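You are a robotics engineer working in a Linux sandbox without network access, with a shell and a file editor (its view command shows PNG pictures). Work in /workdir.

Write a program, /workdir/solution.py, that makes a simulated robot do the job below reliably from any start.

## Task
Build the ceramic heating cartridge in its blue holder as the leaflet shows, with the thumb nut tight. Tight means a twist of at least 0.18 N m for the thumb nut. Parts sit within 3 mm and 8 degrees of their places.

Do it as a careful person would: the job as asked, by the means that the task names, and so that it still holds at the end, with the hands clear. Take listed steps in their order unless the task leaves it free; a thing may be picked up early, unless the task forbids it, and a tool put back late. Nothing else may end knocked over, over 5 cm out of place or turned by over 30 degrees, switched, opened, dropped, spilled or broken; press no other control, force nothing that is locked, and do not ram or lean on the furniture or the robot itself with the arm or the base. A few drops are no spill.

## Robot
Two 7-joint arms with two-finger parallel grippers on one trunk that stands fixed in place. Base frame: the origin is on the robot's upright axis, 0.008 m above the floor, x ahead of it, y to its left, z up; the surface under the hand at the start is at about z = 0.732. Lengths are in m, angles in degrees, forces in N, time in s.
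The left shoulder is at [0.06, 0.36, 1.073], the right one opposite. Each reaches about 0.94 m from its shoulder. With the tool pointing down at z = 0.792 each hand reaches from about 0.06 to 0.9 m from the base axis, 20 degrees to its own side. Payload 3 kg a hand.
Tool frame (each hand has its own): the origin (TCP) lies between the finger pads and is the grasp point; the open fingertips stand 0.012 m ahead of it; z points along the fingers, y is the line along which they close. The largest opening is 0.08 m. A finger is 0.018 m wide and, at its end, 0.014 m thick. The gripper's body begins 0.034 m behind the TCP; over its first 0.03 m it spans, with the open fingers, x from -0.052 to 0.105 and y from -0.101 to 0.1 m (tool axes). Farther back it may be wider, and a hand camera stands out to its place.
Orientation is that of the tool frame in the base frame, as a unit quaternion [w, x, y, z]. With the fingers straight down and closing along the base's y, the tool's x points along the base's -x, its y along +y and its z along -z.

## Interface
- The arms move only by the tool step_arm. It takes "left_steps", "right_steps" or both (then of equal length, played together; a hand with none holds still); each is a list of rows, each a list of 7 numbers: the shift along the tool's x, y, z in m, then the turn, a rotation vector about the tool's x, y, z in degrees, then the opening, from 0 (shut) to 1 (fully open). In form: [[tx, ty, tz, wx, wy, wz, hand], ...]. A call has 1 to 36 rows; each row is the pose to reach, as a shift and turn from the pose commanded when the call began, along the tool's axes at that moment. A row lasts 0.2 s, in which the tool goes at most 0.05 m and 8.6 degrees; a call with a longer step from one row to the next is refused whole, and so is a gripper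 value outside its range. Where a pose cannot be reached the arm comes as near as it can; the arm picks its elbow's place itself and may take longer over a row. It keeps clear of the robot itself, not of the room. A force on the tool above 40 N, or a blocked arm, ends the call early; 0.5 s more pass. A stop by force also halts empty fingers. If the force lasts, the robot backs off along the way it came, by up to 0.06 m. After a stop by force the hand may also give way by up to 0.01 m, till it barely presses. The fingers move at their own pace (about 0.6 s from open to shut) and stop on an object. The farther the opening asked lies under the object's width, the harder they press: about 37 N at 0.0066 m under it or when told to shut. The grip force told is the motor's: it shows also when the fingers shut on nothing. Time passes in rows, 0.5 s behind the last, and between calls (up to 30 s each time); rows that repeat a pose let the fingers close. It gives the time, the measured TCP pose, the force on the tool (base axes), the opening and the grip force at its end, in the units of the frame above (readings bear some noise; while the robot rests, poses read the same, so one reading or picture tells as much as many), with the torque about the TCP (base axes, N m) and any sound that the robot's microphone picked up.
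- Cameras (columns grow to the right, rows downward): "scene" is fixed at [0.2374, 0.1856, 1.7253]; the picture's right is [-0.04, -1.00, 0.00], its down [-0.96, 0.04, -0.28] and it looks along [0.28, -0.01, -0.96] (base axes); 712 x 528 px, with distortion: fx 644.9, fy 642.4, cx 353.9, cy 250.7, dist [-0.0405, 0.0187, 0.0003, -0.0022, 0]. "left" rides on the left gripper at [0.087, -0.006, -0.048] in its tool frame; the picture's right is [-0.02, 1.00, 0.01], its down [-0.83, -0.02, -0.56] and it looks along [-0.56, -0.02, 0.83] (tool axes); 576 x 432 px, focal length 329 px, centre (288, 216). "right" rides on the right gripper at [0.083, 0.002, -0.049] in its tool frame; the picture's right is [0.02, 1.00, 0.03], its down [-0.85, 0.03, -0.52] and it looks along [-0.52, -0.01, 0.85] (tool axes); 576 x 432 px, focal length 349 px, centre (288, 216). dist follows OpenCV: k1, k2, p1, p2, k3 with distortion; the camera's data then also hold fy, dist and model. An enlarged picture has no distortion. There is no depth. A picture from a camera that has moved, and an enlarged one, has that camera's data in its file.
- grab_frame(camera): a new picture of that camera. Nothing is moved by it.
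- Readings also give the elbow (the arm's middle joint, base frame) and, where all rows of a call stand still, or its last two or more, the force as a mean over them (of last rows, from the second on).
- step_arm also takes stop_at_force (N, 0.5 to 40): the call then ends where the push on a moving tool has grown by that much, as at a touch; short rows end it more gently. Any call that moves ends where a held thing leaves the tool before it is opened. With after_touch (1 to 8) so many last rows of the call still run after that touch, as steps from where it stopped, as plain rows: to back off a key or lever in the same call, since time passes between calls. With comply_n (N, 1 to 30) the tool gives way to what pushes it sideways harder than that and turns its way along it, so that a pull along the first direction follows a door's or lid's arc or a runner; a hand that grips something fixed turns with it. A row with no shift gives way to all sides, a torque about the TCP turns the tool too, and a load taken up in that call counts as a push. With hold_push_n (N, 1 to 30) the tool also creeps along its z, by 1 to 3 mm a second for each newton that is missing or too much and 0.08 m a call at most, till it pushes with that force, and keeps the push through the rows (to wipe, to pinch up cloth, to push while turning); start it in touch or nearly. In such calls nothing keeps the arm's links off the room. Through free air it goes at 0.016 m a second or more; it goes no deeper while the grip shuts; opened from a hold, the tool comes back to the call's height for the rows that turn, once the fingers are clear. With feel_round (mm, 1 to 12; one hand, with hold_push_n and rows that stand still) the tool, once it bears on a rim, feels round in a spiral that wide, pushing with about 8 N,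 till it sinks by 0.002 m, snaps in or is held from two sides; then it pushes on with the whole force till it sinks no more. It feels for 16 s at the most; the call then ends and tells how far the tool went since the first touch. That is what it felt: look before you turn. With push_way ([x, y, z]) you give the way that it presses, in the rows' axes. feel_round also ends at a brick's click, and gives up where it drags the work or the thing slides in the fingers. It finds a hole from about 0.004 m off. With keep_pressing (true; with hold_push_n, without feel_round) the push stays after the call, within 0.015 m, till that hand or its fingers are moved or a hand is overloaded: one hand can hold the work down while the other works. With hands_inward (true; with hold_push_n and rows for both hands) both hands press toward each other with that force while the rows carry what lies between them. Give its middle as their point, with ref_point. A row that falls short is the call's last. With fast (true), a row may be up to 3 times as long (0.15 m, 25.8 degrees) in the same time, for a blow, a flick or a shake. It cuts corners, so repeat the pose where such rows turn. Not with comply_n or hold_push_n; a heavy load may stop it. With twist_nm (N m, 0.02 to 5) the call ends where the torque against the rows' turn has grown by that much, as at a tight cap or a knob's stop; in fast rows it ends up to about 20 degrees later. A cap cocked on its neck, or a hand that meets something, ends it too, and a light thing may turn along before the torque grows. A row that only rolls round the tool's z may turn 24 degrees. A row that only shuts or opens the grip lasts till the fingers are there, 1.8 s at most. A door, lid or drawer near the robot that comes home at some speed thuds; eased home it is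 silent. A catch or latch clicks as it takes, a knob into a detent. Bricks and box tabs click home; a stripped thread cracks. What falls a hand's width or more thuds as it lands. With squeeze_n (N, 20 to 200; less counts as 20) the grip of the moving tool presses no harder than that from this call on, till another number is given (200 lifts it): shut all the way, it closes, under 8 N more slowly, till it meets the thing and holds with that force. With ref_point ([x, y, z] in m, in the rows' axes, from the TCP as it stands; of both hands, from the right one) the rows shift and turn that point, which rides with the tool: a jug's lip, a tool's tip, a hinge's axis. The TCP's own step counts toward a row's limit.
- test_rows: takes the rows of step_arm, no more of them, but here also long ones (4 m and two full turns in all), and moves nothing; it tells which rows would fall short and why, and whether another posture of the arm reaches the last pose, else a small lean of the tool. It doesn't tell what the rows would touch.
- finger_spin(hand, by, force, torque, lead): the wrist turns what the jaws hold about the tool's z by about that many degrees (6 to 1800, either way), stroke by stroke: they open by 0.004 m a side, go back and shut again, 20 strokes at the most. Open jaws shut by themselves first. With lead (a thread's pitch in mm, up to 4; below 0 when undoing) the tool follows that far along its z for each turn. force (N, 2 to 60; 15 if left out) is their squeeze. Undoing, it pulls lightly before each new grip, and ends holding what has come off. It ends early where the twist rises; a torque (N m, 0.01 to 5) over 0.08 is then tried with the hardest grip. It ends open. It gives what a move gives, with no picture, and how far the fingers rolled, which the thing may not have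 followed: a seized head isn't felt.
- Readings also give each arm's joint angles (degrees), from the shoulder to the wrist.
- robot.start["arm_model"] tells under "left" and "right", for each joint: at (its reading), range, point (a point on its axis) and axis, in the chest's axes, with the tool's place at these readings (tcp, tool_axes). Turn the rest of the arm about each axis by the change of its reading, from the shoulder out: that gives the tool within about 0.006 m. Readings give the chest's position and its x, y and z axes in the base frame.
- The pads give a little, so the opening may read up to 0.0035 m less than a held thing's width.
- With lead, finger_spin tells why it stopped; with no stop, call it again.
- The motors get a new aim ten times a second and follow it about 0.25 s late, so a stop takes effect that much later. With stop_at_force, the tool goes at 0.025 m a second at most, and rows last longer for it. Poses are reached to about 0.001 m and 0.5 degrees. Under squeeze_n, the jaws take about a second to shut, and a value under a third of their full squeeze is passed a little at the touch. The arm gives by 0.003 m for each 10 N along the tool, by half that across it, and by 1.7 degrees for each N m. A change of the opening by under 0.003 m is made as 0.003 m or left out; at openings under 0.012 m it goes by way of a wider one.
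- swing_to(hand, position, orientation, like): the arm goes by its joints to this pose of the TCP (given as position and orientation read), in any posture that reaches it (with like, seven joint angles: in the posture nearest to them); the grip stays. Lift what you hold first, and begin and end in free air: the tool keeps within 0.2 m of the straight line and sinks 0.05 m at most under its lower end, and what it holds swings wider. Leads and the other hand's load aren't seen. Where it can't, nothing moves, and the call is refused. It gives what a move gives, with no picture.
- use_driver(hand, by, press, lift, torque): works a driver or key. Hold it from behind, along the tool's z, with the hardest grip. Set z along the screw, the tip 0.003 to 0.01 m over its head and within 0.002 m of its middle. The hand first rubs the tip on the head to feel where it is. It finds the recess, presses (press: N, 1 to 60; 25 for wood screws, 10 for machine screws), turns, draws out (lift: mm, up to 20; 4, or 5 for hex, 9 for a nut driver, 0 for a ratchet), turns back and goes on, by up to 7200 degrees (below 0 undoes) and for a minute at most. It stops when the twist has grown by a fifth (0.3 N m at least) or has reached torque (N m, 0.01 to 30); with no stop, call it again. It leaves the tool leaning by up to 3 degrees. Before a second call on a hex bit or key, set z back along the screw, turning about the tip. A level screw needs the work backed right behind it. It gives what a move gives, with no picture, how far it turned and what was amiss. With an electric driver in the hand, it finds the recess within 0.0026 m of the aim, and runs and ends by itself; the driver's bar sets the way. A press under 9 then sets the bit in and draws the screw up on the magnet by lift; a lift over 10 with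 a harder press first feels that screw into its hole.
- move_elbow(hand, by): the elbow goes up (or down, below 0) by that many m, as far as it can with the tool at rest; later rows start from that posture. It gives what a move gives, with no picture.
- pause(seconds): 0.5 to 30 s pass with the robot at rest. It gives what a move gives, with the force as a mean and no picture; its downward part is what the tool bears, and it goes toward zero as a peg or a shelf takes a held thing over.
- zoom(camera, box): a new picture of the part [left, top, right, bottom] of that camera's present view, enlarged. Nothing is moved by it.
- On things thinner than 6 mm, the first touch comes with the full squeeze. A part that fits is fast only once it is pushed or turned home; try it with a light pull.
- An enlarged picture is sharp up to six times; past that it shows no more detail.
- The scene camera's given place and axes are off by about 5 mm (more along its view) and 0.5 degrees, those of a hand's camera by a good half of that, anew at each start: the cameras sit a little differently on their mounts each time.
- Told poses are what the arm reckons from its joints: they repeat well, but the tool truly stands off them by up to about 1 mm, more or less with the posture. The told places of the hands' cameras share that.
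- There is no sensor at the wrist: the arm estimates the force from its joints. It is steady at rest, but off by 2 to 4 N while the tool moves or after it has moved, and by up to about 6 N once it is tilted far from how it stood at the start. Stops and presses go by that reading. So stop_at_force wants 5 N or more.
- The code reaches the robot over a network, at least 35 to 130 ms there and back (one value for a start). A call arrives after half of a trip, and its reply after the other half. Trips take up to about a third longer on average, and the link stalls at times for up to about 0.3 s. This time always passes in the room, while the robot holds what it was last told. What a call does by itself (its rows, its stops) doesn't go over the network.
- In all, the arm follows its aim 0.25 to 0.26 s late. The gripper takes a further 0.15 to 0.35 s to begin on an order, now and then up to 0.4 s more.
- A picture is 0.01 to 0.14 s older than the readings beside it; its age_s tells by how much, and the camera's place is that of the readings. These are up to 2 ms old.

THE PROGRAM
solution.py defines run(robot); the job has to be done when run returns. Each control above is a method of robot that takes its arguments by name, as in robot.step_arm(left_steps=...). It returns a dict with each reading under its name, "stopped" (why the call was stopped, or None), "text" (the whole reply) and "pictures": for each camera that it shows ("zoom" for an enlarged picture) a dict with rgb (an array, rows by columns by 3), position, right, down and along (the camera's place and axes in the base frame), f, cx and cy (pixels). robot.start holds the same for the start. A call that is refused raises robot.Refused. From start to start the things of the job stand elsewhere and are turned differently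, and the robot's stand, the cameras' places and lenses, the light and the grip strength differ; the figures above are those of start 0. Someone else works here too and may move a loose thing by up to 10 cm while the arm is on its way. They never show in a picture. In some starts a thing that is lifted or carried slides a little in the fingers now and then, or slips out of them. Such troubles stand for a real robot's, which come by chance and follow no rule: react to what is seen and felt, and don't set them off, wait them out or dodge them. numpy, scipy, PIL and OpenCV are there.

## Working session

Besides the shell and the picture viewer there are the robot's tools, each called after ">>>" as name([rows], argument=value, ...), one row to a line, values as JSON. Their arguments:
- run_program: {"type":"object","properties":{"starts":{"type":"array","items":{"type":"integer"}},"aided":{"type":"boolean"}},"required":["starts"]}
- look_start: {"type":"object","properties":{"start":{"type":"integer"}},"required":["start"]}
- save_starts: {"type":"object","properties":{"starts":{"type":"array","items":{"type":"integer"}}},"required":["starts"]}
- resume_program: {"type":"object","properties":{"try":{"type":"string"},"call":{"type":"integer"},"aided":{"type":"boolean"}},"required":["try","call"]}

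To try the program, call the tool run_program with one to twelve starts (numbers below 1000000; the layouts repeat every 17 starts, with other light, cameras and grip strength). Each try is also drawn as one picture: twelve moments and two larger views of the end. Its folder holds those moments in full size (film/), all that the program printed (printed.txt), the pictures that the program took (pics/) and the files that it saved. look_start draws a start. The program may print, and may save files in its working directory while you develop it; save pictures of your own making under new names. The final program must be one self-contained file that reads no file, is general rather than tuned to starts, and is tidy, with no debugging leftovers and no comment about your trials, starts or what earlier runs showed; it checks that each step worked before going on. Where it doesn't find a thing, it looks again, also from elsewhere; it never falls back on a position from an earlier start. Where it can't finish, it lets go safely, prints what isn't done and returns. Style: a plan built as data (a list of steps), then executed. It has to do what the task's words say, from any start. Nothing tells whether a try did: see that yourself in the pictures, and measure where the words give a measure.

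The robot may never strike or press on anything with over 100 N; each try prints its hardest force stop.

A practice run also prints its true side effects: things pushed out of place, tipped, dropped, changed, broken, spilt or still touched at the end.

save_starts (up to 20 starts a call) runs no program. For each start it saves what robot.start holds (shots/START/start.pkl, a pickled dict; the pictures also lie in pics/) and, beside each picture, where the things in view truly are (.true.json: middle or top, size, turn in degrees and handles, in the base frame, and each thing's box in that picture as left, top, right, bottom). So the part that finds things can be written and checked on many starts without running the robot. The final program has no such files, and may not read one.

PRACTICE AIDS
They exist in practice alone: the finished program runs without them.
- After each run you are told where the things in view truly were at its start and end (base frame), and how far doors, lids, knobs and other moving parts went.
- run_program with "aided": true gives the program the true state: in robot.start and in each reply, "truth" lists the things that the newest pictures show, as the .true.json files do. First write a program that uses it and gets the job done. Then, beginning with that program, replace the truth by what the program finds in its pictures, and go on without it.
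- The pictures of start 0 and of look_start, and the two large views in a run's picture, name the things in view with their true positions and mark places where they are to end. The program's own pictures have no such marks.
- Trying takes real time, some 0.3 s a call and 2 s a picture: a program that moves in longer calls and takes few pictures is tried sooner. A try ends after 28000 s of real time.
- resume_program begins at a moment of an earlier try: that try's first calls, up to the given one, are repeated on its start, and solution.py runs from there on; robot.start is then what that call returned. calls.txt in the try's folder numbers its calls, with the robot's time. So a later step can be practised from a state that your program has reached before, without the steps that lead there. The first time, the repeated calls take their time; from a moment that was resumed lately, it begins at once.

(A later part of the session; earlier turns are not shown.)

```bash
cd /workdir && cat src/30_vision.py src/32_finding.py
```

```text
# ---------------------------------------------------------------- pictures

def camera_pose(picture):
    axes = np.c_[picture["right"], picture["down"], picture["along"]]
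    return Pose(np.array(picture["position"]) * 1000, Rotation.from_matrix(axes).as_matrix())


class View:
    """A picture without distortion and the pose of the camera that took it."""

    # Brightness counts for less than hue, so that shadows and wood grain make weaker edges.
    CHANNELS = np.array([[0.33, 0.33, 0.33], [1.5, -1.5, 0], [0.6, 0.6, -1.2]], np.float32)

    def __init__(self, picture, pose):
        self.pose, self.focal = pose, picture["f"]
        self.centre = np.array([picture["cx"], picture["cy"]]) - 0.5
        self.rgb = np.asarray(picture["rgb"], np.uint8)
        self.field = cv2.GaussianBlur(np.log(self.rgb + np.float32(25)) @ self.CHANNELS.T, (0, 0), 0.9)
        self.clear = np.zeros(self.rgb.shape[:2], np.uint8)
        self.clear[2:-2, 2:-2] = 1

    def grain(self):
        """How steep the field gets from noise alone, which is worst in the dark."""
        ripple = np.linalg.norm(cv2.Sobel(self.field, -1, 1, 1), axis=2)
        return np.float32(cv2.medianBlur(np.uint8(np.minimum(ripple * 2000, 255)), 31)) / 2000

    def project(self, points):
        local = self.pose.local(points)
        return self.focal * local[..., :2] / np.maximum(local[..., 2:], 1.0) + self.centre

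    def meet(self, pixels, height):
        """Where the lines of sight through these pixels reach that height."""
        ray = np.insert(pixels - self.centre, 2, self.focal, axis=-1) @ self.pose.R.T
        return self.pose.p + ray * (height - self.pose.p[2]) / np.minimum(ray[..., 2:], -1.0)

    def pixel_size(self, point):
        return max(self.pose.local(point)[2], 1.0) / self.focal

    def nearness(self, point):
        """How much this view counts for something at a point; it is 1 at a quarter of a metre."""
        return (250 / np.linalg.norm(point - self.pose.p)) ** 2

    def hide(self, corners):
        """Leaves out what lies behind a convex body, such as a finger."""
        pixels = np.clip(self.project(corners), -2e4, 2e4).astype(np.int32)
        cv2.fillConvexPoly(self.clear, cv2.convexHull(pixels), 0)

    @staticmethod
    def sample(image, pixels):
        grid = np.atleast_2d(pixels[..., 0], pixels[..., 1])
        values = cv2.remap(image, *np.float32(grid), cv2.INTER_LINEAR, borderMode=cv2.BORDER_REPLICATE)
        return values.reshape(pixels.shape[:-1] + image.shape[2:])

    def shows(self, points):
        return self.sample(self.clear, self.project(points)) > 0

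    def colour(self, points):
        return np.median(self.sample(self.rgb, self.project(points)), axis=0) + 1.0

    def outline(self, shape, pose, scale):
        rows = shape.outline(pose.local(self.pose.p) / scale)
        return pose.place(rows[:, :3] * scale), rows[:, 3:] @ pose.R.T

    def nearest_edges(self, points, directions, reach):
        """For each point: the normal in the picture, the way to the edge in pixels, its strength."""
        pixels = self.project(points)
        along = unit(self.project(points + 0.1 * directions) - pixels)
        normal = along[:, ::-1] * [1, -1]
        steps = np.arange(-int(reach) - 3, int(reach) + 4)
        track = pixels[:, None] + normal[:, None] * steps[:, None]
        profile = sum(self.sample(self.field, track + along[:, None] * k) for k in (-1.5, 0, 1.5)) / 3
        slope = np.linalg.norm(profile[:, 2:] - profile[:, :-2], axis=2)
        before, middle, after = slope[:, :-2], slope[:, 1:-1], slope[:, 2:]
        merit = (np.minimum(middle, 0.2) + 0.1 * middle) * (middle >= before) * (middle >= after)
        best = np.arange(len(points)), np.argmax(merit * np.exp(-0.5 * (steps[2:-2] / reach) ** 2), axis=1)
        bend = np.minimum((before - 2 * middle + after)[best], -1e-6)
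        offset = steps[2:-2][best[1]] + np.clip(0.5 * (before - after)[best] / bend, -1, 1)
        floor = np.maximum(2.2 * self.sample(self.grain, pixels), 0.02)
        return normal, offset, np.clip((merit[best] - floor) / 0.06, 0, 1)


class EdgeMap:
    """The edges of a view, laid out on a square piece of a plane, for matching outlines."""

    def __init__(self, view, plane, half, grid):
        self.view, self.plane, self.grid, self.half = view, plane, grid, int(half / grid)
        steps = np.arange(-self.half, self.half + 1) * grid
        x, y = np.meshgrid(steps, steps)
        self.points = plane.place(np.dstack([x, y, 0 * x]))
        pixels = view.project(self.points)
        blur = max(0.45 * grid / view.pixel_size(plane.p), 0.3)
        flat = view.sample(cv2.GaussianBlur(view.field, (0, 0), blur), pixels)
        slope = cv2.Sobel(flat, -1, 1, 0, scale=1 / 8) + 1j * cv2.Sobel(flat, -1, 0, 1, scale=1 / 8)
        edges = (slope ** 2).sum(axis=2)
        edges *= cv2.erode(view.sample(view.clear, pixels), np.ones((3, 3), np.uint8))
        energy = abs(edges)
        floor = 0.03 ** 2 + (0.02 * grid) ** 2
        edges *= 1 / np.sqrt((energy + floor) * (cv2.dilate(energy, np.ones((5, 5))) + floor))
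        self.edges = np.dstack([edges.real, edges.imag]).astype(np.float32)

    def cells(self, points):
        """Where the lines of sight through these points meet the plane."""
        eye = self.plane.local(self.view.pose.p)
        ray = self.plane.local(points) - eye
        return (eye[:2] - ray[..., :2] * eye[2] / ray[..., 2:]) / self.grid + self.half

    def match(self, shape, pose, scale, span):
        """How well the outline matches for each shift in the plane, up to span either way."""
        points, directions = self.view.outline(shape, pose, scale)
        cells = self.cells(points)
        normal = unit(self.cells(points + 0.1 * directions) - cells) @ [1j, -1]
        cells = np.round(cells).astype(int)
        low, size, reach = cells.min(axis=0), np.ptp(cells, axis=0) + 1, int(span / self.grid)
        template = np.zeros((size[1], size[0], 2), np.float32)
        np.add.at(template, tuple((cells - low).T[::-1]), np.c_[(normal ** 2).real, (normal ** 2).imag])
        window = cv2.warpAffine(self.edges, np.c_[np.eye(2), reach - low], tuple(map(int, size + 2 * reach)),
                                flags=cv2.INTER_NEAREST)
        return cv2.matchTemplate(window, template, cv2.TM_CCORR) / len(points)

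    def peaks(self, shape, poses, scale, span, least=-1.0, most=1):
        """The best (score, pose) matches among these poses and their shifts."""
        scores = np.array([self.match(shape, pose, scale, span) for pose in poses])
        best, reach, found = scores.max(axis=0), int(span / self.grid), []
        while len(found) < most and best.max() > least:
            row, column = np.unravel_index(np.argmax(best), best.shape)
            shift = self.plane.R @ [column - reach, row - reach, 0] * self.grid
            found.append((float(best[row, column]), poses[np.argmax(scores[:, row, column])].shifted(shift)))
            cv2.circle(best, (int(column), int(row)), int(shape.radius / self.grid), -2.0, -1)
        return found


def search(view, shape, pose, scale, span, turns=(0,), grid=0.5):
    """The best match within span of a pose, trying these turns about the shape's own axis."""
    plane = pose @ Pose(UP * shape.face * scale)
    edges = EdgeMap(view, plane, span + 2.2 * shape.radius, grid)
    return edges.peaks(shape, [pose @ Pose(R=rotation(UP * turn)) for turn in turns], scale, span)[0][1]


ON_TABLE = (20, 20, 0.7, 0.05, 0.05, 20)
FALLEN = (20, 20, 0.7, 1, 1, 20)
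UPRIGHT = (20, 20, 0.5, 0.05, 0.05, 0.5)
LEVEL = (20, 20, 20, 0.05, 0.05, 20)
FREE = (20, 20, 20, 10, 10, 20)


def fit(views, shape, pose, scale, freedom, reach=1.0):
    """Draws an outline onto the edges in the views; returns the pose and the share that fits.

    freedom tells how far the shape's face may plausibly shift and turn, along the base's axes.
    """
    stiffness, moved, support = np.diag(1 / np.square(freedom)), np.zeros(6), 0.0
    for within in np.geomspace(reach, 0.2, 7):
        pivot = pose.place(UP * shape.face * scale)
        rows = []
        for view in views:
            points, directions = view.outline(shape, pose, scale)
            seen = view.shows(points)
            if seen.mean() < 0.25:
                continue
            points, directions = points[seen], directions[seen]
            size = view.pixel_size(points.mean(axis=0))
            normal, offset, strength = view.nearest_edges(points, directions, max(within / size, 1.5))
            local = view.pose.local(points)
            sight = -(normal * local[:, :2]).sum(axis=1) / local[:, 2]
            across = np.c_[normal, sight] @ view.pose.R.T
            miss = offset * local[:, 2] / view.focal
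            rows.append(np.c_[across, np.radians(np.cross(points - pivot, across)), miss, strength,
                              abs(offset) < max(0.25 / size, 1.0)])
        if not rows:
            return pose, 0.0
        rows = np.vstack(rows)
        slopes, (miss, strength, close) = rows[:, :6], rows[:, 6:].T
        step = np.zeros(6)
        for _ in range(4):
            weight = strength / (1 + ((miss - slopes @ step) / (0.5 * within)) ** 2) / 0.3 ** 2
            step = np.linalg.solve(slopes.T * weight @ slopes + stiffness,
                                   slopes.T * weight @ miss - stiffness @ moved)
        pose, moved = pose.turned(step[3:], pivot).shifted(step[:3]), moved + step
        support = float(np.mean(close * np.minimum(2 * strength, 1)))
    return pose, support


def best_fit(views, shape, guesses, scale, freedom, reach=1.0):
    """The best of the fits from several guesses; the earlier ones are the likelier."""
    fits = [fit(views, shape, guess, scale, freedom, reach) for guess in guesses]
    return fits[np.argmax([support - 0.01 * number for number, (_, support) in enumerate(fits)])]


# ---------------------------------------------------------------- finding things

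def blueness(view):
    tone = np.log(cv2.GaussianBlur(np.float32(view.rgb), (0, 0), 1.5) + 4)
    return tone[..., 2] - tone[..., 0]


def find_holder(view):
    """The best match for the holder: its score, its rough pose and the kit's rough scale."""
    blue = blueness(view)
    blue = (blue > max(np.median(blue) + 0.5, 0.1)) & (view.clear > 0)
    _, _, stats, middles = cv2.connectedComponentsWithStats(np.uint8(blue))
    matches = []
    for area, middle in zip(stats[1:, cv2.CC_STAT_AREA], middles[1:]):
        spot = view.meet(middle, BENCH_HEIGHT + POCKET_FLOOR)
        if 2500 < area * view.pixel_size(spot) ** 2 < 16000:
            edges = EdgeMap(view, Pose(spot), 120, 2.0)
            poses = [Pose(spot - UP * POCKET_FLOOR, rotation(UP * yaw)) for yaw in range(0, 180, 4)]
            matches += [(*edges.peaks(HOLDER, poses, scale, 36)[0], scale) for scale in np.arange(0.87, 1.18, 0.03)]
    return max(matches, key=lambda match: match[0], default=(0.0, None, 1.0))


def find_bench_edge(views, origin, outward):
    """How far the bench's top runs on from a point that way, or None."""
    distances = np.arange(120, 520, 2.0)
    points = origin + distances[:, None, None] * outward + np.outer(np.arange(-240, 160, 4), np.cross(outward, UP))
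    steps = []
    for view in views:
        field = np.where(view.shows(points)[..., None], view.sample(view.field, view.project(points)), np.nan)
        steps.append(field[4:] - field[:-4])
    steps = np.ma.masked_invalid(np.hstack(steps))
    strength = np.linalg.norm(np.ma.median(steps, axis=1).filled(0), axis=1) * (steps[..., 0].count(axis=1) > 50)
    first = np.argmax(strength > 0.6 * strength.max())
    return distances[first + 2 + np.argmax(strength[first:first + 5])] if strength.max() > 0.15 else None


def find_fixtures(views, bench):
    """Balls (x, y, z, radius) over the leaflet and the blue-footed equipment beside it.

    The views are laid out on the bench's top, where both show at their true foot. The leaflet
    leans back from there; the equipment rises straight up and reaches on behind its blue parts.
    """
    cell = 4
    back, aside = np.mgrid[-160:440:cell, -700:400:cell]
    points = bench.holder.p - back[..., None] * bench.front + aside[..., None] * bench.left
    tones = np.ma.array([view.sample(blueness(view), view.project(points)) for view in views],
                        mask=[~view.shows(points) for view in views])
    tone, away = np.ma.median(tones, axis=0).filled(-9), np.hypot(back, aside)
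    wood, blue = np.median(tone[(away > 80) & (away < 160)]), np.percentile(tone[away < 40], 70)
    inside = (away > 80) & (bench.from_edges(points) > 8)

    def patches(mask, deep, wide):
        kernel = np.ones((deep // cell | 1, wide // cell | 1), np.uint8)
        return cv2.morphologyEx(np.uint8(mask), cv2.MORPH_OPEN, kernel, borderValue=0)

    pale = patches(binary_fill_holes(inside & (back < 340) & (tone > max(0.6 * wood, wood + 0.18))), 44, 100)
    paper, outlines = np.zeros_like(pale), cv2.findContours(pale, cv2.RETR_EXTERNAL, cv2.CHAIN_APPROX_SIMPLE)[0]
    if outlines:
        cv2.fillConvexPoly(paper, cv2.convexHull(max(outlines, key=cv2.contourArea)), 1)
    height = (back - np.where(paper, back, 1e4).min(axis=0)) * LEAFLET_SLOPE
    coarse, fine = (back % 24 == 0) & (aside % 24 == 0), (back % 8 == 0) & (aside % 12 == 0)
    sheet = (height >= 0) & (height < LEAFLET_TOP) & (coarse | fine & (height < 90))
    feet = points[patches(inside & (height < 0) & (tone > 0.35 * wood + 0.65 * blue), 12, 12) > 0]
    feet = np.vstack([feet + unit(feet - bench.holder.p) * behind for behind in (15, 60, 105)])
    feet = feet[np.unique(feet // 24, axis=0, return_index=True)[1]]
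    return np.vstack([balls(points[sheet] + np.outer(height[sheet], UP), 5 + height[sheet] / 16),
                      *(balls(feet + UP * level, 30) for level in (25, 75, 125))])


def spot_things(view, bench):
    """The places on the bench where a view shows sharp edges that run all ways, clearest first."""
    edges = EdgeMap(view, Pose(view.pose.p).at_height(bench.height), 500, 1.5)
    on_top = edges.edges * (bench.from_edges(edges.points) > 6)[..., None]
    energy, mean = (cv2.GaussianBlur(field, (0, 0), 9 / edges.grid) for field in (np.linalg.norm(on_top, axis=2), on_top))
    busy = energy - np.linalg.norm(mean, axis=2)
    peaks = (busy == cv2.dilate(busy, np.ones((21, 21)))) & (busy > 0.19)
    places = view.meet(view.project(edges.points[peaks][np.argsort(-busy[peaks])]), bench.height + 14) - UP * 14
    return [place for place in places if bench.lies_open(place, view.pose.p)]


def has_grooves(view, face, scale):
    """Whether the face of a ceramic piece shows the eight dark notches of a winding."""
    spots = circle([0, 0, 0], 16.2, 16)[:, None, :3] + box_corners((-1, 0, 1), (-1, 0, 1), (0,)) * 1.2
    darkest = np.log(view.sample(view.rgb, view.project(face.place(spots * scale)))[..., 1].min(axis=1) + 20.0)
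    return np.median(darkest[::2] - darkest[1::2]) > 0.25


def merit_of(view, shape, guess, scale, freedom):
    """How well a shape, fitted from a guess at the right height, explains a view; and its pose."""
    pose, support = fit([view], shape, guess, scale, freedom, 1.5)
    in_view = view.shows(view.outline(shape, pose, scale)[0]).mean()
    return support * in_view - 0.04 * abs(pose.p[2] - guess.p[2]), pose


def fallen_matches(view, shape, place, scale, span):
    """(merit, shape, pose) for each way in which a part may have come to lie near a place."""
    edges, fallen = EdgeMap(view, Pose(place + UP * shape.radius), span + 2.5 * shape.radius, 0.8), shape.fallen
    for tilt in fallen.tilts:
        poses = [resting(shape, place, rotation(UP * yaw) @ rotation([0, tilt, 0]), scale)
                 for yaw in range(0, 1 if tilt == 180 else 360 if shape.collar else 180, 6)]
        merit, pose = merit_of(view, fallen, edges.peaks(fallen, poses, scale, span)[0][1], scale, FALLEN)
        if merit > 0.55:
            yield merit, shape, pose


def recognise(view, place, scale, fallen=(), span=24):
    """The kind and pose of the part near a place, or None. It stands upright, unless its kind is among the fallen."""
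    def trial(shape, guess):
        merit, pose = merit_of(view, shape, guess, scale, ON_TABLE)
        return merit, shape, pose

    def in_line(other):
        """Tries another shape, with its face on the same line of sight."""
        middle = view.meet(view.project(face.p), place[2] + other.face * scale)
        return trial(other, Pose(middle, face.R).at_height(place[2]))

    def likelier(coloured, pale, tint):
        lead = coloured[0] - pale[0]
        by_shape = 2 * np.clip(view.nearness(place), 0.6, 4) * (lead - 0.8 * np.clip(lead, -0.08, 0.08))
        return coloured if np.clip(tint - 0.2, -0.2, 0.7) + by_shape > 0 else pale

    def tone(frame, radius):
        return np.log(view.colour(frame.place(circle([0, 0, 0], radius * scale, 36)[:, :3])) + 8)

    turns = range(0, 180, 8)
    merit, shape, pose = max(
        (trial(shape, search(view, shape, Pose(place), scale, span, (0,) if shape in (WASHER, NUT) else turns, 0.8))
         for shape in (SPACER, END_PIECE, WASHER, NUT, HEAD_BLOCK)), key=lambda result: result[0])
    face = pose @ Pose(UP * shape.face * scale)
    (red, green, blue), wood = tone(face, 7.5), tone(pose, shape.radius + 16)
    if shape is HEAD_BLOCK:
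        shape = HEAD
    elif not shape.pin_holes:
        merit, shape, pose = likelier(in_line(NUT), in_line(WASHER), green - blue)
    elif has_grooves(view, face, scale):
        merit, shape, pose = in_line(SEGMENT)
    else:
        merit, shape, pose = likelier(in_line(END_PIECE), in_line(SPACER), red - blue - 0.7 * (green - wood[1]))
    others = [match for other in fallen if other is not HEAD for match in fallen_matches(view, other, place, scale, span)]
    merit, shape, pose = max([(merit, shape, pose), *others], key=lambda match: match[0])
    return (shape, pose) if merit > 0.47 else None
```

```bash
cd /workdir && cat src/35_body.py src/40_arm.py src/45_bench.py src/50_pilot.py
```

```text
# ---------------------------------------------------------------- the robot's own body

def hand_boxes(opening):
    """The hand as boxes (x range, y range, z range) in the tool frame."""
    gap = opening / 2
    fingers = [box for side in (-1, 1) for box in (
        ((-9, 9), sorted((side * gap, side * (gap + 14))), (-10, 12)),
        ((-11, 11), sorted((side * (gap + 4), side * (gap + 27))), (-36, -10)))]
    body = [((-20, 20), (-101, 101), (-60, -35)), ((-34, 32), (-104, 104), (-135, -60)),
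            ((-52, -20), (-20, 20), (-92, -39))]
    camera = [((32, 55), (-9, 9), (-108, -82)), ((55, 76), (-9, 9), (-96, -70)), ((75, 115), (-24, 24), (-88, -45))]
    return np.array(fingers + body + camera, float)


def box_gaps(boxes, points):
    """How far each point is from the nearest of the boxes."""
    points = points[..., None, :]
    outside = np.maximum(np.maximum(boxes[..., 0] - points, points - boxes[..., 1]), 0)
    return np.sqrt(np.square(outside).sum(axis=-1).min(axis=-1))


class Linkage:
    """The joints of one arm. Its methods work on many postures at once."""

    LINK_RADII = np.array([60, 60, 60, 60, 50, 35, 35, 52, 55, 48, 50, 50, 45])

    def __init__(self, model, chest, side):
        self.inward = -1 if side == "left" else 1
        self.at, self.limits = np.array(model["at"]), np.array(model["range"]).T
        self.points = chest.place(np.array(model["point"]) * 1000)
        self.axes = unit(np.array(model["axis"]) @ chest.R.T)
        self.tool = chest @ Pose(np.array(model["tcp"]) * 1000, np.array(model["tool_axes"]).T)
        self.shoulder = self.points[1]
        self.span = np.linalg.norm(np.diff(self.points[[1, 3, 4]], axis=0), axis=1).sum()
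        self.roll_sense = -np.sign(self.axes[6] @ self.tool.R[:, 2])

    def forward(self, joints):
        """The joints' points and axes, and the tool's position and axes."""
        R, shift, points, axes = np.tile(np.eye(3), (len(joints), 1, 1)), 0, [], []
        for point, axis, angles in zip(self.points, self.axes, (joints - self.at).T):
            points.append(R @ point + shift)
            axes.append(R @ axis)
            R = R @ rotation(np.outer(angles, axis))
            shift = points[-1] - R @ point
        return np.array(points), np.array(axes), R @ self.tool.p + shift, R @ self.tool.R

    def follow(self, joints, positions, rotations, rounds=5):
        """The postures that the least turn of the joints leads to, and the leeway that is left in them.

        The leeway counts degrees to the joints' stops and mm to a stretched arm alike.
        """
        for _ in range(rounds):
            points, axes, p, R = self.forward(joints)
            error = np.c_[(positions - p) / 300, np.radians(rotation_vector(rotations @ R.swapaxes(1, 2)))]
            slopes = np.dstack([np.cross(axes, p - points) / 300, axes]).transpose(1, 2, 0)
            pull = np.linalg.solve(slopes @ slopes.swapaxes(1, 2) + 1e-3 * np.eye(6), error[..., None])
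            joints = np.clip(joints + np.clip(np.degrees(slopes * pull).sum(axis=1), -25, 25), *self.limits)
        spare = np.minimum(joints - self.limits[0], self.limits[1] - joints).min(axis=1)
        stretch = np.linalg.norm(points[4] - self.shoulder, axis=1)
        leeway = np.minimum(spare - 3, self.span - stretch - 5)
        return joints, np.where(np.linalg.norm(error, axis=1) < 0.006, leeway, -99)

    def links(self, joints):
        """The centres of balls of LINK_RADII that cover the arm from the elbow to the flange."""
        points, axes, p, R = self.forward(joints)
        elbow, wrist, across = points[3], points[4], axes[5] * self.inward
        back = axes[4] * np.sign(np.sum(axes[4] * (elbow - wrist), axis=1, keepdims=True))
        knuckle = p - R[..., 2] * np.sum(R[..., 2] * (p - wrist), axis=1, keepdims=True)
        forearm = [(300, 0), (220, 0), (180, 45), (130, 80), (70, 90), (0, 70), (0, 0)]
        return np.stack([elbow - 55 * axes[3], elbow + 55 * axes[3],
                         *(wrist + back * behind + across * beside for behind, beside in forearm),
                         (wrist + knuckle) / 2, *(knuckle + R[..., 2] * ahead for ahead in (-35, 15, 65))], axis=1)


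# ---------------------------------------------------------------- arms

class Setback(Exception):
    """A step did not work out as expected; it may be tried again."""


class DeadEnd(Exception):
    """The job can't be finished."""


class Arm:
    """One arm with its gripper and its camera."""

    FULL_OPENING, ROWS_A_CALL = 80.0, 23

    def __init__(self, robot, side, readings):
        self.robot, self.side, self.readings = robot, side, readings
        self.aim = self.pose
        self.opening = min(self.width, self.FULL_OPENING)
        self.lens = robot.grab_frame(camera=side)["pictures"][side]
        self.told_mount = self.pose.inverse() @ camera_pose(self.lens)
        self.mount_error = Pose()

    @property
    def pose(self):
        axes = Rotation.from_quat(np.roll(self.readings[f"{self.side}_orientation"], -1)).as_matrix()
        return Pose(np.array(self.readings[f"{self.side}_position"]) * 1000, axes)

    @property
    def width(self):
        return self.readings[f"{self.side}_width"] * 1000

    @property
    def force(self):
        return np.array(self.readings[f"{self.side}_force"])

    @property
    def moment(self):
        return np.array(self.readings[f"{self.side}_moment"])

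    @property
    def joints(self):
        return np.array(self.readings[f"{self.side}_joint angles"], float)

    @property
    def mount(self):
        return self.told_mount @ self.mount_error

    def call(self, control, **arguments):
        reply = getattr(self.robot, control)(**arguments)
        self.readings.update(reply)
        self.aim = self.pose
        return reply

    def play(self, poses, **options):
        """Runs through these poses, one a row. Returns why it was stopped, or None."""
        for first in range(0, len(poses), self.ROWS_A_CALL):
            start, part = self.aim, poses[first:first + self.ROWS_A_CALL]
            drift = poses[first - 1].inverse() @ start if first else Pose()
            steps = [start.inverse() @ pose @ drift.toward(Pose(), min(1.0, (k + 1) / min(len(part), 8)))
                     for k, pose in enumerate(part)]
            rows = [[*(step.p / 1000).tolist(), *rotation_vector(step.R).tolist(),
                     float(self.opening / self.FULL_OPENING)] for step in steps]
            reply = self.call("step_arm", **{f"{self.side}_steps": rows}, **options)
            if reply["stopped"]:
                return reply["stopped"]
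            short = np.linalg.norm(self.pose.p - part[-1].p)
            if short > 12:
                return "the arm fell short"
            if short < 2 and np.linalg.norm(steps[-1].p) < 40:
                self.aim = part[-1].toward(self.pose, 0.5)
        return None

    def move(self, goal, pace=35.0, rest=0, **options):
        """Goes straight to a pose, at most pace mm a row."""
        step = self.aim.inverse() @ goal
        count = int(max(np.linalg.norm(step.p) / pace, np.linalg.norm(rotation_vector(step.R)) / 7.5)) + 1
        return self.play([self.aim.toward(goal, (k + 1) / count) for k in range(count)] + [goal] * rest, **options)

    def set_opening(self, opening, **options):
        self.opening = float(np.clip(opening, 0, self.FULL_OPENING))
        self.play([self.aim] * 3, **options)

    def twists(self, start):
        """Rolls the upright tool on by a quarter turn in small steps, and yields the twist felt after each."""
        for roll in range(5, 95, 5):
            self.move(start @ Pose(R=rotation(UP * roll)))
            yield self.moment[2]

    def view(self, picture):
        """The view for a picture just taken, with the fingers left out."""
        view = View(picture, camera_pose(picture) @ self.mount_error)
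        for side in (-1, 1):
            inner = side * (self.width / 2 - 0.5)
            view.hide(self.pose.place(np.vstack([
                box_corners((-10, 10), (inner, inner + side * 16), (-9, 13)),
                box_corners((-12, 12), (inner + side * 8, inner + side * 30), (-36,))])))
        return view

    def look(self, points=None, margin=0.0):
        """A picture from this hand, enlarged on the given points."""
        if points is None:
            return self.view(self.robot.grab_frame(camera=self.side)["pictures"][self.side])
        return self.view(zoom(self.robot, self.side, self.lens, self.pose @ self.mount, points, margin))


def zoom(robot, camera, lens, pose, points, margin):
    """An enlarged picture that holds these points with a margin round them."""
    local = pose.local(np.atleast_2d(points))
    depth = np.maximum(local[:, 2:], 20.0)
    low, high = ((local[:, :2] + sign * margin) * lens["f"] / depth + [lens["cx"], lens["cy"]] for sign in (-1, 1))
    low, high = low.min(axis=0), high.max(axis=0)
    frame = np.array(lens["rgb"].shape[1::-1])
    size = frame * np.clip(np.max((high - low) / frame), 1 / 6, 0.9)
    corner = np.clip((low + high - size) / 2, 0, frame - size)
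    return robot.zoom(camera=camera, box=[int(edge) for edge in (*corner, *(corner + size))])["pictures"]["zoom"]


# ---------------------------------------------------------------- what is known of the bench

class Thing:
    """A loose part: where it was last seen, and what each look took it for."""

    def __init__(self, pose):
        self.pose, self.votes, self.looks = pose, Counter(), 0

    @property
    def shape(self):
        return max(self.votes, key=self.votes.get)

    @property
    def middle(self):
        return self.pose.place(self.shape.middle)

    @property
    def upright(self):
        return self.pose.tilt < 30


class Bench:
    """The bench with the holder, the loose parts and what has been built so far."""

    UNSEEN_EDGE = 560.0

    def __init__(self, parts):
        self.parts, self.height, self.scale = parts, BENCH_HEIGHT, 1.0
        self.holder = self.head = None
        self.left_edge = self.front_edge = self.UNSEEN_EDGE
        self.fixtures = np.empty((0, 4))
        self.loose, self.stack = [], []
        self.fallen = set()  # the kinds of part that may not stand upright
        self.unsettled = None  # a place where a part has fallen or tipped and is yet to be looked at

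    @property
    def left(self):
        return heading(90 + wrap(self.holder.yaw - 90, 180))

    @property
    def front(self):
        return np.cross(UP, self.left)

    @property
    def travel_height(self):
        """The height at which a hand with a part in it passes over the rod."""
        return self.height + (POCKET_FLOOR + ROD_TOP + SPACER.height) * self.scale + 28

    @property
    def stack_top(self):
        """The height of the stack over the head's underside."""
        return (BLOCK_TOP + sum(shape.height for shape in self.stack)) * self.scale

    @property
    def bare_rod(self):
        return ROD_TOP * self.scale - self.stack_top

    def set_level(self, height, scale):
        self.height, self.scale = height, scale
        self.holder = self.holder.at_height(height)
        self.head = self.head and self.head.at_height(height + POCKET_FLOOR * scale)
        for thing in self.loose:
            thing.pose = self.grounded(thing.shape, thing.pose)

    def under(self, point):
        return np.append(point[:2], self.height)

    def grounded(self, shape, pose):
        return pose.at_height(resting(shape, self.under(pose.p), pose.R, self.scale).p[2])

    def from_edges(self, points):
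        offset = points - self.holder.p
        return np.minimum(self.left_edge - offset @ self.left, self.front_edge - offset @ self.front)

    def from_wall(self, points):
        """The wall stands a finger's breadth beyond the bench's left edge."""
        return self.left_edge + 5 - (points - self.holder.p) @ self.left

    def lies_open(self, place, eye):
        """Whether a place is on the bench's free top, with nothing tall between it and an eye."""
        on_holder = np.all(abs(self.holder.local(place)[:2]) < np.array([56, 46]) * self.scale)
        rods = [thing.pose for thing in self.all_of(HEAD) if apart(thing.pose.p, place) > 40] + [self.head]
        return (self.from_edges(place) > 0 and apart(place, self.holder.p) < self.UNSEEN_EDGE and not on_holder
                and min(passing_gap(start, place, self.fixtures) for start in (eye, self.holder.p + UP * 20)) > 6
                and all(passing_gap(eye, place + UP * 14, self.bulk(HEAD, rod)) > 8 for rod in rods if rod))

    def bulk(self, shape, pose):
        own = shape.bulk() * self.scale
        return balls(pose.place(own[:, :3]), own[:, 3])

    def obstacles(self, but=None):
        """Balls (x, y, z, radius) over everything on the bench but what stands at one place."""
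        placed = [(thing.shape, thing.pose) for thing in self.loose] + self.built()
        placed = [(shape, pose) for shape, pose in placed if but is None or apart(pose.p, but) > 10]
        return np.vstack([self.fixtures, self.bulk(HOLDER, self.holder), *itertools.starmap(self.bulk, placed)])

    def built(self):
        """The shapes and poses of the parts in the holder, from the bottom up."""
        if self.head is None:
            return []
        levels = np.cumsum([0, BLOCK_TOP, *(shape.height for shape in self.stack)]) * self.scale
        return [(shape, self.head.shifted(UP * level)) for shape, level in zip([HEAD, *self.stack], levels)]

    def all_of(self, shape):
        return [thing for thing in self.loose if thing.shape is shape]

    def missing(self, upright=False):
        """The parts that are neither built in nor known to be on the bench (or to stand upright on it)."""
        known = [thing.shape for thing in self.loose if thing.upright or not upright]
        return list((Counter(self.parts) - Counter(known + [shape for shape, _ in self.built()])).elements())

    def note(self, shape, pose, weight):
        """Enters a sighting; whatever was thought to stand in its way has evidently gone."""
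        middle = pose.place(shape.middle)
        thing = next((thing for thing in self.loose if apart(thing.middle, middle) < 12), Thing(pose))
        thing.pose = self.grounded(shape, pose)
        thing.votes[shape] += weight * (1 if shape in (SPACER, WASHER) else 2)  # glare can make any kind look pale
        thing.looks += 1
        self.loose = [other for other in self.loose if apart(other.middle, middle) > 22] + [thing]
        return thing


# ---------------------------------------------------------------- moving over the bench

class Worker(Arm):
    """An arm that knows the bench and thinks its moves through before it makes them."""

    MARGIN = 3.0
    WIDE_BERTH, NARROW_BERTH = 8.0, -4.0  # for the links, on top of the margins that tall obstacles are given

    def __init__(self, robot, side, readings, bench):
        super().__init__(robot, side, readings)
        chest = Pose(np.array(readings["chest position"]) * 1000, np.array(readings["chest axes"]).T)
        self.linkage = Linkage(readings["arm_model"][side], chest, side)
        self.bench, self.partner = bench, None
        self.load = self.grip = None  # the thing in the fingers, and its pose in the tool frame
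        self.calibrated, self.berth = False, self.WIDE_BERTH

    @property
    def home(self):
        """Where the arm waits, out of its partner's way."""
        shoulder = Pose(self.linkage.shoulder).at_height(BENCH_HEIGHT + 360).p
        if self.side == "right":
            return np.array([*(shoulder + [390, -90, 0]), 20, 0])
        inward = max(230 - self.bench.from_wall(shoulder), 0)
        return np.array([*(shoulder - self.bench.front * 440 - self.bench.left * inward), -45, 0])

    @property
    def held(self):
        return self.pose @ self.grip

    @property
    def easy_yaw(self):
        """The yaw at which the wrist would stand in the middle of its range."""
        return self.pose.yaw + self.linkage.roll_sense * (self.linkage.limits[:, 6].mean() - self.joints[6])

    def bulk(self):
        links = balls(self.linkage.links(self.joints[None])[0], Linkage.LINK_RADII + 25)
        return np.vstack([links, balls([self.pose.place(UP * -70)], 150)])

    def raised(self, stances, height):
        """The stances lifted to a height, and drawn in a little where the arm is stretched far."""
        lift, inward = np.maximum(height - stances[:, 2:3], 0), self.linkage.shoulder[:2] - stances[:, :2]
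        slant = np.clip((np.linalg.norm(inward, axis=1, keepdims=True) - 700) / 400, 0, 0.2)
        return np.c_[stances[:, :2] + unit(inward) * slant * lift, stances[:, 2:]] + RISE * lift

    def route(self, joints, start, goal, height):
        """The corners of the ways up, across and down, turning as the wrist's range allows."""
        shoulder = self.linkage.shoulder[:2]
        swing = wrap(bearing(goal[:, :2] - shoulder) - bearing(start[:, :2] - shoulder))
        middle = start[:, 3] + swing + self.linkage.roll_sense * (self.linkage.limits[:, 6].mean() - joints[:, 6])
        goal = np.c_[goal[:, :3], middle + wrap(goal[:, 3] - middle), goal[:, 4]]
        straight = ((apart(start, goal) < 12) & (abs(goal - start)[:, 3:].max(axis=1) < 12))[:, None]
        return [start, *(np.where(straight, start, self.raised(stance, height)) for stance in (start, goal)), goal]

    def room_for_hand(self, stances, opening, obstacles):
        """How far the hand keeps from the obstacles and the wall in each stance."""
        positions, axes, boxes = stances[:, :3], tool_axes(*stances[:, 3:].T), hand_boxes(opening)
        offsets = obstacles[:, :3] - positions[:, None]
        rows, columns = np.nonzero(np.linalg.norm(offsets + 50 * axes[:, None, :, 2], axis=2) < 170 + obstacles[:, 3])
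        local = np.einsum("ni,nij->nj", offsets[rows, columns], axes[rows])
        corners = np.vstack([box_corners(*box) for box in boxes])
        room = self.bench.from_wall(positions[:, None] + corners @ axes.swapaxes(1, 2)).min(axis=1)
        np.minimum.at(room, rows, box_gaps(boxes, local) - obstacles[columns, 3])
        return room

    def room_for_links(self, joints, obstacles):
        centres = self.linkage.links(joints)
        tall = obstacles[obstacles[:, 2] > self.bench.height + 70]
        gaps = (cdist(centres.reshape(-1, 3), tall[:, :3]) - tall[:, 3]).min(axis=1).reshape(len(joints), -1)
        gaps = np.min([gaps, self.bench.from_wall(centres), centres[..., 2] - self.bench.height - 20], axis=0)
        return (gaps - Linkage.LINK_RADII - self.berth).min(axis=1)

    def rehearse(self, stops, height=None):
        """The least room on each of many tours, negative where the arm can't make it.

        A stop is (a stance for each tour, the opening on the way there, a place that may be touched).
        """
        count = len(stops[0][0])
        joints, stance = np.tile(self.joints, (count, 1)), np.tile(self.pose.stance, (count, 1))
        room = np.full(count, 30.0)
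        for goal, opening, touching in stops:
            obstacles = np.vstack([self.bench.obstacles(but=touching), self.partner.bulk()])
            for corner in self.route(joints, stance, goal, height or self.bench.travel_height)[1:]:
                steps = int(np.ceil(np.max(abs(corner - stance) / [45, 45, 60, 20, 20]) - 1e-3))
                for stance in np.linspace(stance, corner, steps + 1)[1:]:
                    joints, leeway = self.linkage.follow(joints, stance[:, :3], tool_axes(*stance[:, 3:].T))
                    room = np.min([room, leeway, self.room_for_links(joints, obstacles),
                                   self.room_for_hand(stance, opening, obstacles)], axis=0)
                if room.max() < 0:
                    return room
        return room

    def leaves_room(self, stops, wanted, touching=None, height=None):
        """Which of many tours leave the wanted room, or as much as the arm has on rising from here."""
        risen = self.raised(self.pose.stance[None], height or self.bench.travel_height) + RISE
        here, room = (self.rehearse([(stop, self.width, touching) for stop in tour], height) for tour in ([risen], stops))
        return room >= np.clip(here[0] - 1, -4, wanted)

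    def travel(self, goal, touching=None, height=None):
        """Goes up, across and down to a stance, by way of the home stance if need be."""
        for tour in ([goal], [self.home, goal]):
            if self.leaves_room([stop[None] for stop in tour], 0, touching, height)[0]:
                for stop in tour:
                    self.glide(stop, height)
                return
        raise Setback(f"the {self.side} arm has no free way to {goal[:3].round()}")

    def glide(self, goal, height=None):
        """Follows the route to a stance without asking whether it is free."""
        corners = np.vstack(self.route(self.joints[None], self.aim.stance[None], goal[None],
                                       height or self.bench.travel_height))
        pace, poses = 25 if self.load else 35, []
        for start, end in zip(corners, corners[1:]):
            rows = max(np.linalg.norm((end - start)[:3]) / pace, np.linalg.norm((end - start)[3:]) / 7)
            poses += [Pose.of(stance) for stance in np.linspace(start, end, int(rows + 1.999))[1:]]
        stopped = self.play(poses)
        if stopped:
            raise Setback(f"the {self.side} arm was stopped on its way: {stopped}")

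    def rise(self):
        """Goes up to where the hand clears everything on the bench."""
        if self.pose.p[2] < self.bench.travel_height - 2:
            self.move(Pose.of(self.raised(self.aim.stance[None], self.bench.travel_height)[0]), 12)

    def relax(self):
        """Turns the elbow back up, the raised hand staying put, when it has crept round to one side."""
        if abs(self.joints[2]) < 20:
            return
        self.rise()
        obstacles = np.vstack([self.bench.obstacles(), self.partner.bulk()])
        for _ in range(round(abs(self.joints[2]) / 22)):
            twist = np.clip(self.joints[2], -22, 22)
            joints, leeway = self.linkage.follow(self.joints[None] + [twist, 0, -twist, 0, 0, 0, 0],
                                                 self.pose.p[None], self.pose.R[None], rounds=8)
            if leeway[0] < 5 or self.room_for_links(joints, obstacles)[0] < 0:
                return
            self.call("swing_to", hand=self.side, position=self.readings[f"{self.side}_position"],
                      orientation=self.readings[f"{self.side}_orientation"], like=joints[0].tolist())

    def vantage(self, point, height, yaw, lean=0.0, off_centre=(0, 0)):
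        """The stance at a height from which the camera has a point in view."""
        camera = Pose(R=tool_axes(yaw, lean)) @ self.mount
        sight = camera.R @ [*off_centre, 1]
        return np.array([*(point - camera.p - sight * (point[2] - camera.p[2] - height) / sight[2]), yaw, lean])

    def tour(self, stances):
        """Stops at those of the stances that can be reached, in one sweep of the wrist."""
        stances, count = np.array(stances), len(stances)
        now = np.tile(self.pose.stance, (count, 1))
        turn = self.route(np.tile(self.joints, (count, 1)), now, stances, 0)[-1][:, 3] - now[:, 3]
        for stance in stances[np.argsort(turn if turn.min() + turn.max() > 0 else -turn)]:
            self.relax()
            if len(self.reachable([stance])):
                self.glide(stance)
                yield stance

    def reachable(self, stances):
        stances = np.array(stances)
        return stances[self.leaves_room([stances], 12)]
```

```bash
cd /workdir && cat src/55_survey.py src/60_grasp.py src/80_plan.py; cat dev/build.sh; cat dev/ed.py
```

```text
# ---------------------------------------------------------------- getting to know the bench

SURVEY_HEIGHT = BENCH_HEIGHT + 330
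# For calibrating: the tool's lean, its height (from 0 to 1), and where in the picture the thing is to lie.
VANTAGES = ((0, 0.0, (0, 0)), (45, 0.8, (-0.25, -0.1)), (-20, 0.5, (0.25, -0.35)), (35, 0.1, (0.1, 0.1)),
            (0, 1.0, (-0.1, -0.4)))


def measure(arm, shape, pose, freedom, span=6, turns=(0,), lifts=(0,)):
    """Takes an enlarged picture of a thing near a pose; returns its pose and the share that fits."""
    scale = arm.bench.scale
    view = arm.look(pose.place(UP * shape.face * scale * 0.6), shape.radius * scale + span + 5)
    if not span:
        return fit([view], shape, pose, scale, freedom)
    guesses = [search(view, shape, pose.shifted(UP * lift), scale, span, turns, 0.5 if shape.radius < 30 else 1.0)
               for lift in lifts]
    return best_fit([view], shape, guesses, scale, freedom, 1.5)


def calibrate(arm, shape, pose, low, high):
    """Looks at a thing from all round, and finds the camera's seat that makes the views agree.

    Returns the thing's pose and the kit's scale.
    """
    scale, stances = arm.bench.scale, []
    middle, span = pose.place(UP * shape.face * scale), 10 if arm.calibrated else 24
    for number, (lean, rise, off_centre) in enumerate(VANTAGES):
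        free = arm.reachable([arm.vantage(middle, low + rise * (high - low), yaw + 70 * number, lean, off_centre)
                              for yaw in range(0, 360, 30)])
        stances += list(free[::max((len(free) + 1) // 2, 1)])
    views = [(arm.pose @ arm.told_mount, arm.look(middle, shape.radius * scale + span)) for _ in arm.tour(stances)]
    for span in (span, 4, 2):
        sightings = []
        for camera, view in views:
            found = search(view, shape, pose, scale, span, (-2, 0, 2), grid=shape.radius / 50)
            found, support = fit([view], shape, found, scale, FREE, 1.5)
            if support > 0.4:
                sightings.append((camera, view.pose.inverse() @ found @ Pose(UP * shape.face * scale)))
        if len(sightings) < 5:
            raise Setback(f"the {shape.name} was not seen clearly from enough sides")
        error, face, factor, scatter = reconcile(sightings)
        scale *= factor
        pose = face.shifted(-UP * shape.face * scale)
        for camera, view in views:
            view.pose = camera @ error
    if scatter > 1 + (high - pose.p[2]) / 200:
        raise Setback(f"the views of the {shape.name} don't agree")
    arm.mount_error, arm.calibrated = error, True
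    return pose, scale


def reconcile(sightings):
    """From (told camera pose, level face as seen by it): the camera's error, the face's pose,
    the factor by which all is larger than assumed, and how far the sightings still scatter."""
    def faces(guess):
        poses = [camera @ Pose(guess[:3], rotation(guess[3:6])) @ Pose(seen.p * guess[6], seen.R)
                 for camera, seen in sightings]
        yaws = poses[0].yaw + wrap(np.array([pose.yaw for pose in poses]) - poses[0].yaw)
        return np.array([pose.p for pose in poses]), yaws, np.degrees([pose.R[:2, 2] for pose in poses])

    def disagreement(guess):
        places, yaws, tilts = faces(guess)
        return np.r_[(places - places.mean(axis=0)).ravel() / 0.4, (yaws - yaws.mean()) / 0.2, tilts.ravel() / 0.4,
                     guess[:3] / 5, guess[3:6] / 0.4]

    best = least_squares(disagreement, [0, 0, 0, 0, 0, 0, 1.0], x_scale="jac").x
    best = least_squares(disagreement, best, loss="soft_l1", f_scale=2, x_scale="jac").x
    places, yaws, _ = faces(best)
    face = Pose(np.median(places, axis=0), rotation(UP * np.median(yaws)))
    return Pose(best[:3], rotation(best[3:6])), face, best[6], np.median(np.linalg.norm(places - face.p, axis=1))


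def scan(arm, view, near=None, looks=2):
    """Takes a close look at whatever a view shows that isn't well known, and anew at all near one place."""
    bench = arm.bench
    spots, fallen = spot_things(view, bench), bench.fallen.intersection(bench.missing(upright=True))

    def bare(place):
        return all(apart(spot, place) > 34 for spot in spots)

    def doubtful(thing):
        place = bench.under(thing.middle)
        return (view.shows(circle(place + UP * 14, 22, 8)[:, :3]).mean() > 0.7 and bench.lies_open(place, view.pose.p)
                and (thing.looks < looks or bare(place) or near is not None and apart(place, near) < 130))

    def plausible(shape, pose):
        place = bench.under(pose.place(shape.middle))
        return (all(apart(place, thing.middle) > 22 for thing in sure)
                and (pose.tilt < 30 or bench.lies_open(place, view.pose.p)))

    sure = [thing for thing in bench.loose if not doubtful(thing)]
    for place in [bench.under(thing.middle) for thing in bench.loose if thing not in sure] + spots:
        if any(apart(place, thing.middle) < thing.shape.radius + 4 for thing in sure):
            continue
        found = recognise(arm.look(place + UP * 12, 50), place, bench.scale, fallen)
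        if found and plausible(*found):
            sure.append(bench.note(*found, view.nearness(place)))
        bench.loose = [thing for thing in bench.loose
                       if thing in sure or apart(thing.middle, place) > 1 or thing.looks > 1 and not bare(place)]


def panorama(arm, centre, yaws):
    """Views all round from above a place on the bench."""
    for _ in arm.tour([[*(centre + heading(yaw) * 80)[:2], SURVEY_HEIGHT, yaw, 0] for yaw in yaws]):
        yield arm.look()


def look_around(arm, first=None):
    """Looks the bench over, first near one place and then from station after station, till no part is missing."""
    bench = arm.bench
    stations = [bench.holder.p + bench.left * aside + bench.front * forth
                for aside, forth in ((0, 0), (-220, 60), (140, 40), (-60, 150), (-120, -60))]
    if first is not None:
        for stance in arm.reachable([arm.vantage(first, bench.travel_height, arm.pose.yaw + turn, 15)
                                     for turn in (0, 60, -60, 120, -120)])[:2]:
            arm.travel(stance)
            scan(arm, arm.look(), first)
            if not bench.missing():
                return
    for number, station in enumerate(stations):
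        for view in panorama(arm, station, bearing(bench.left) + np.arange(0, 360, 60) + 20 * number):
            scan(arm, view, looks=2 + number)
            if not bench.missing():
                return
        if number:
            bench.fallen.update(bench.missing())


# ---------------------------------------------------------------- choosing a grasp

HOVER = 45.0
LEANS, TURNS = (45, 30, 15, 0, -10, -20), (0, -70, 70, -140, 140)
LEAST_LEAN, MOST_LEAN, LEANING_HEIGHT = -25.0, 50.0, 18.0  # what the hand can do so near the bench
GENTLE_FALL = 75.0


@dataclass
class Transfer:
    """The stance in which a thing is taken, and the pose in which it is to arrive."""
    thing: Thing
    grasp: np.ndarray
    arrival: Pose


def approach_opening(shape, scale):
    return 34.0 if shape is HEAD else 2 * shape.radius * scale + 14


def guided_depth(grip, scale):
    """How far a held part can be led down the rod before the rod or a pin would meet the hand."""
    depths = np.arange(0.0, ROD_TOP)
    ends = np.array([[0, 0, ROD_TOP], [-PIN_OFFSET, 0, PIN_TOP], [PIN_OFFSET, 0, PIN_TOP]]) - UP * ROD_TOP
    gaps = box_gaps(hand_boxes(0)[4:], grip.place(ends * scale + depths[:, None, None] * UP))
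    free = np.all(gaps > np.array([ROD_RADIUS, PIN_RADIUS, PIN_RADIUS]) + 2.5, axis=1)
    return depths[np.argmin(np.append(free, False)) - 1]


def grasps(thing, scale, onto_rod):
    """The stances in which the fingers could take an upright thing.

    For the rod, the camera has to look well down on a washer or nut to see just where its bore is.
    """
    shape, stances = thing.shape, []
    leans = LEANS[1:] if shape is HEAD else LEANS[:-2] if onto_rod and shape not in CERAMICS else LEANS
    for lean, yaw in itertools.product(leans, range(0, 360, 15)):
        fingertip = 12 * np.cos(np.radians(lean)) + 9 * abs(np.sin(np.radians(lean)))
        if shape is HEAD:
            height = PIN_TOP * scale + fingertip + 5
        else:
            height = max(shape.height * scale - (4 if shape.pin_holes else 1), fingertip + 1.5)
        stances.append([*(thing.pose.p + UP * height + heading(yaw) * 3 * (shape in CERAMICS and lean > 30)), yaw, lean])
    return np.array(stances)


def righting_grasps(thing, bench):
    """The stances in which the fingers could take a fallen thing so as to tip it up."""
    x, y, z = thing.pose.place(thing.shape.middle * bench.scale)
    yaws = range(0, 360, 15) if thing.pose.tilt > 160 else bearing(thing.pose.R[:, 2]) + np.array([0, 180])
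    return np.array([[x, y, max(z, bench.height + LEANING_HEIGHT - 2 * (lean < 45)), yaw, lean]
                     for yaw in yaws for lean in np.linspace(LEAST_LEAN, MOST_LEAN, 7)])


def righted(pose, stance):
    """The axes of a held thing, once the hand has leant as far as it can to bring it upright."""
    hinge, axis, lean = heading(stance[3] + 90), pose.R[:, 2], stance[4]
    needed = np.degrees(np.arctan2(np.cross(axis, UP) @ hinge, axis[2])) if pose.tilt < 160 else -180 * np.sign(lean)
    return rotation(hinge * np.clip(needed, LEAST_LEAN - lean, MOST_LEAN - lean)) @ pose.R


def plan_transfer(arm, things, goal, keyed=False, onto_rod=False, most_fall=GENTLE_FALL):
    """The best way to bring one of the things to a goal pose, or None.

    A keyed thing has to arrive turned like the goal, give or take half a turn. With onto_rod the
    goal is the rod's tip, and the thing is led down till it has no more than most_fall left to slide.
    """
    bench, best, least_cost = arm.bench, None, np.inf
    for thing in (thing for thing in things if thing.upright or not onto_rod):
        opening, options = approach_opening(thing.shape, bench.scale), []
        stances = grasps(thing, bench.scale, onto_rod) if thing.upright else righting_grasps(thing, bench)
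        turns = wrap(goal.yaw - thing.pose.yaw + np.array([0, 180])) if keyed else TURNS[not thing.upright:]
        rooms = arm.room_for_hand(stances, opening, bench.obstacles(but=thing.pose.p))
        for stance in stances[rooms >= arm.MARGIN]:
            grip, depth, fall = Pose.of(stance).inverse() @ thing.pose, 0, 0
            if onto_rod:
                depth = min(guided_depth(grip, bench.scale), bench.bare_rod)
                fall = bench.bare_rod - depth
                if fall > most_fall:
                    continue
            unturned = resting(thing.shape, goal.p, righted(thing.pose, stance), bench.scale)
            cost = max(fall - 40, 0) + abs(stance[4]) / 2 + abs(wrap(stance[3] - arm.pose.yaw)) / 20 + 4 * unturned.tilt
            for turn in turns:
                arrival = unturned.turned(UP * turn, goal.p)
                end = arrival.shifted(-UP * depth) @ grip.inverse()
                options.append((cost + abs(turn) / 30, stance, arrival, end.stance))
        options.sort(key=lambda option: option[0])
        for first in range(0, len(options), 60):
            costs, starts, arrivals, ends = map(np.array, zip(*options[first:first + 60]))
            if costs[0] >= least_cost - 5:
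                break
            over_goal = sighting_stance(ends, bench) if onto_rod else ends + RISE * HOVER
            rooms = arm.rehearse([(starts + RISE * HOVER, opening, None), (starts, opening, thing.pose.p),
                                  (starts + RISE * HOVER, opening, thing.pose.p), (over_goal, opening, thing.pose.p),
                                  (ends, opening, goal.p)])
            costs = np.where(rooms >= arm.MARGIN, costs + 2 * np.maximum(15 - rooms, 0), np.inf)
            if costs.min() < least_cost:
                best, least_cost = Transfer(thing, starts[costs.argmin()], arrivals[costs.argmin()]), costs.min()
    return best


def sighting_stance(stance, bench):
    """The stance over the rod from which the camera sees the tip past the held part."""
    aside = np.insert(heading(stance[..., 3]), [3, 3], 0, axis=-1) * np.clip(stance[..., 4:] * 1.2, 0, 55)
    return stance + aside + RISE * (bench.travel_height - 6 - stance[..., 2:3])


def free_places(bench, arms):
    """Places round the holder to put a thing down, the roomiest and the handiest for these arms first."""
    places = np.vstack([circle(bench.holder.p, radius, 18)[:, :3] for radius in (140, 180, 220)])
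    obstacles = bench.obstacles()
    gaps = apart(places[:, None], obstacles) - obstacles[:, 3] - np.clip(obstacles[:, 2] - bench.height - 30, 0, 70)
    room = np.minimum(gaps.min(axis=1), bench.from_edges(places) - 20)
    strain = np.max([abs(apart(places, arm.linkage.shoulder) - 540) for arm in arms], axis=0)
    return [places[index] for index in np.argsort(strain / 4 - np.minimum(room, 90)) if room[index] > 40]


# ---------------------------------------------------------------- the plan

@dataclass(frozen=True)
class Step:
    title: str
    action: Callable
    arguments: tuple = ()
    check: Callable = None


STACK = (SPACER, SPACER, SEGMENT, SEGMENT, SEGMENT, SEGMENT, END_PIECE, WASHER, NUT)
PLAN = [
    Step("find the holder", Job.find_holder),
    Step("survey the bench", Job.survey),
    Step("find the parts", Job.find_parts),
    Step("calibrate the camera from close by", Job.sharpen_sight),
    Step("seat the terminal head in the holder", Job.seat_head, check=Job.check_top_part),
    *(Step(f"put a {shape.name} on the rod", Job.thread, (shape,), Job.check_top_part) for shape in STACK),
    Step("screw the thumb nut tight", Job.tighten_nut, check=Job.check_nut),
    Step("take the hands away", Job.stand_clear),
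]
ATTEMPTS = 4


def carry_out(job, step, refusal):
    """Does a step and checks it, trying again after a setback. Tells whether it worked."""
    for attempt in range(ATTEMPTS):
        try:
            if attempt:
                job.recover()
            step.action(job, *step.arguments)
            if step.check:
                step.check(job)
            return True
        except (Setback, DeadEnd, refusal) as trouble:
            print(f"Trouble with '{step.title}': {trouble}")
            if isinstance(trouble, DeadEnd):
                break
    return False


def run(robot):
    job = Job(robot, [HEAD, *STACK])
    for number, step in enumerate(PLAN):
        if not carry_out(job, step, robot.Refused):
            with contextlib.suppress(Setback, DeadEnd, robot.Refused):
                job.recover()
            print("Not done:", "; ".join(step.title for step in PLAN[number:]))
            return
        print("Done:", step.title)
#!/bin/bash
cd /workdir; if [ "$1" = final ]; then cat src/*.py > solution.py; else cat src/*.py dev/dbg.py $@ > solution.py; fi; python3 -m py_compile solution.py && wc -l solution.py
import glob
def sub(f,a,b):
    f=glob.glob(f'/workdir/src/{f}*.py')[0] if f[0].isdigit() else '/workdir/'+f
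    s=open(f).read(); assert s.count(a)==1,(f,s.count(a),a[:60]); open(f,'w').write(s.replace(a,b))
def span(f,a,z,b):
    f=glob.glob(f'/workdir/src/{f}*.py')[0]
    s=open(f).read(); assert s.count(a)==1,(f,s.count(a),a); i=s.index(a); j=s.index(z,i+1) if z else len(s); open(f,'w').write(s[:i]+b+s[j:])
```

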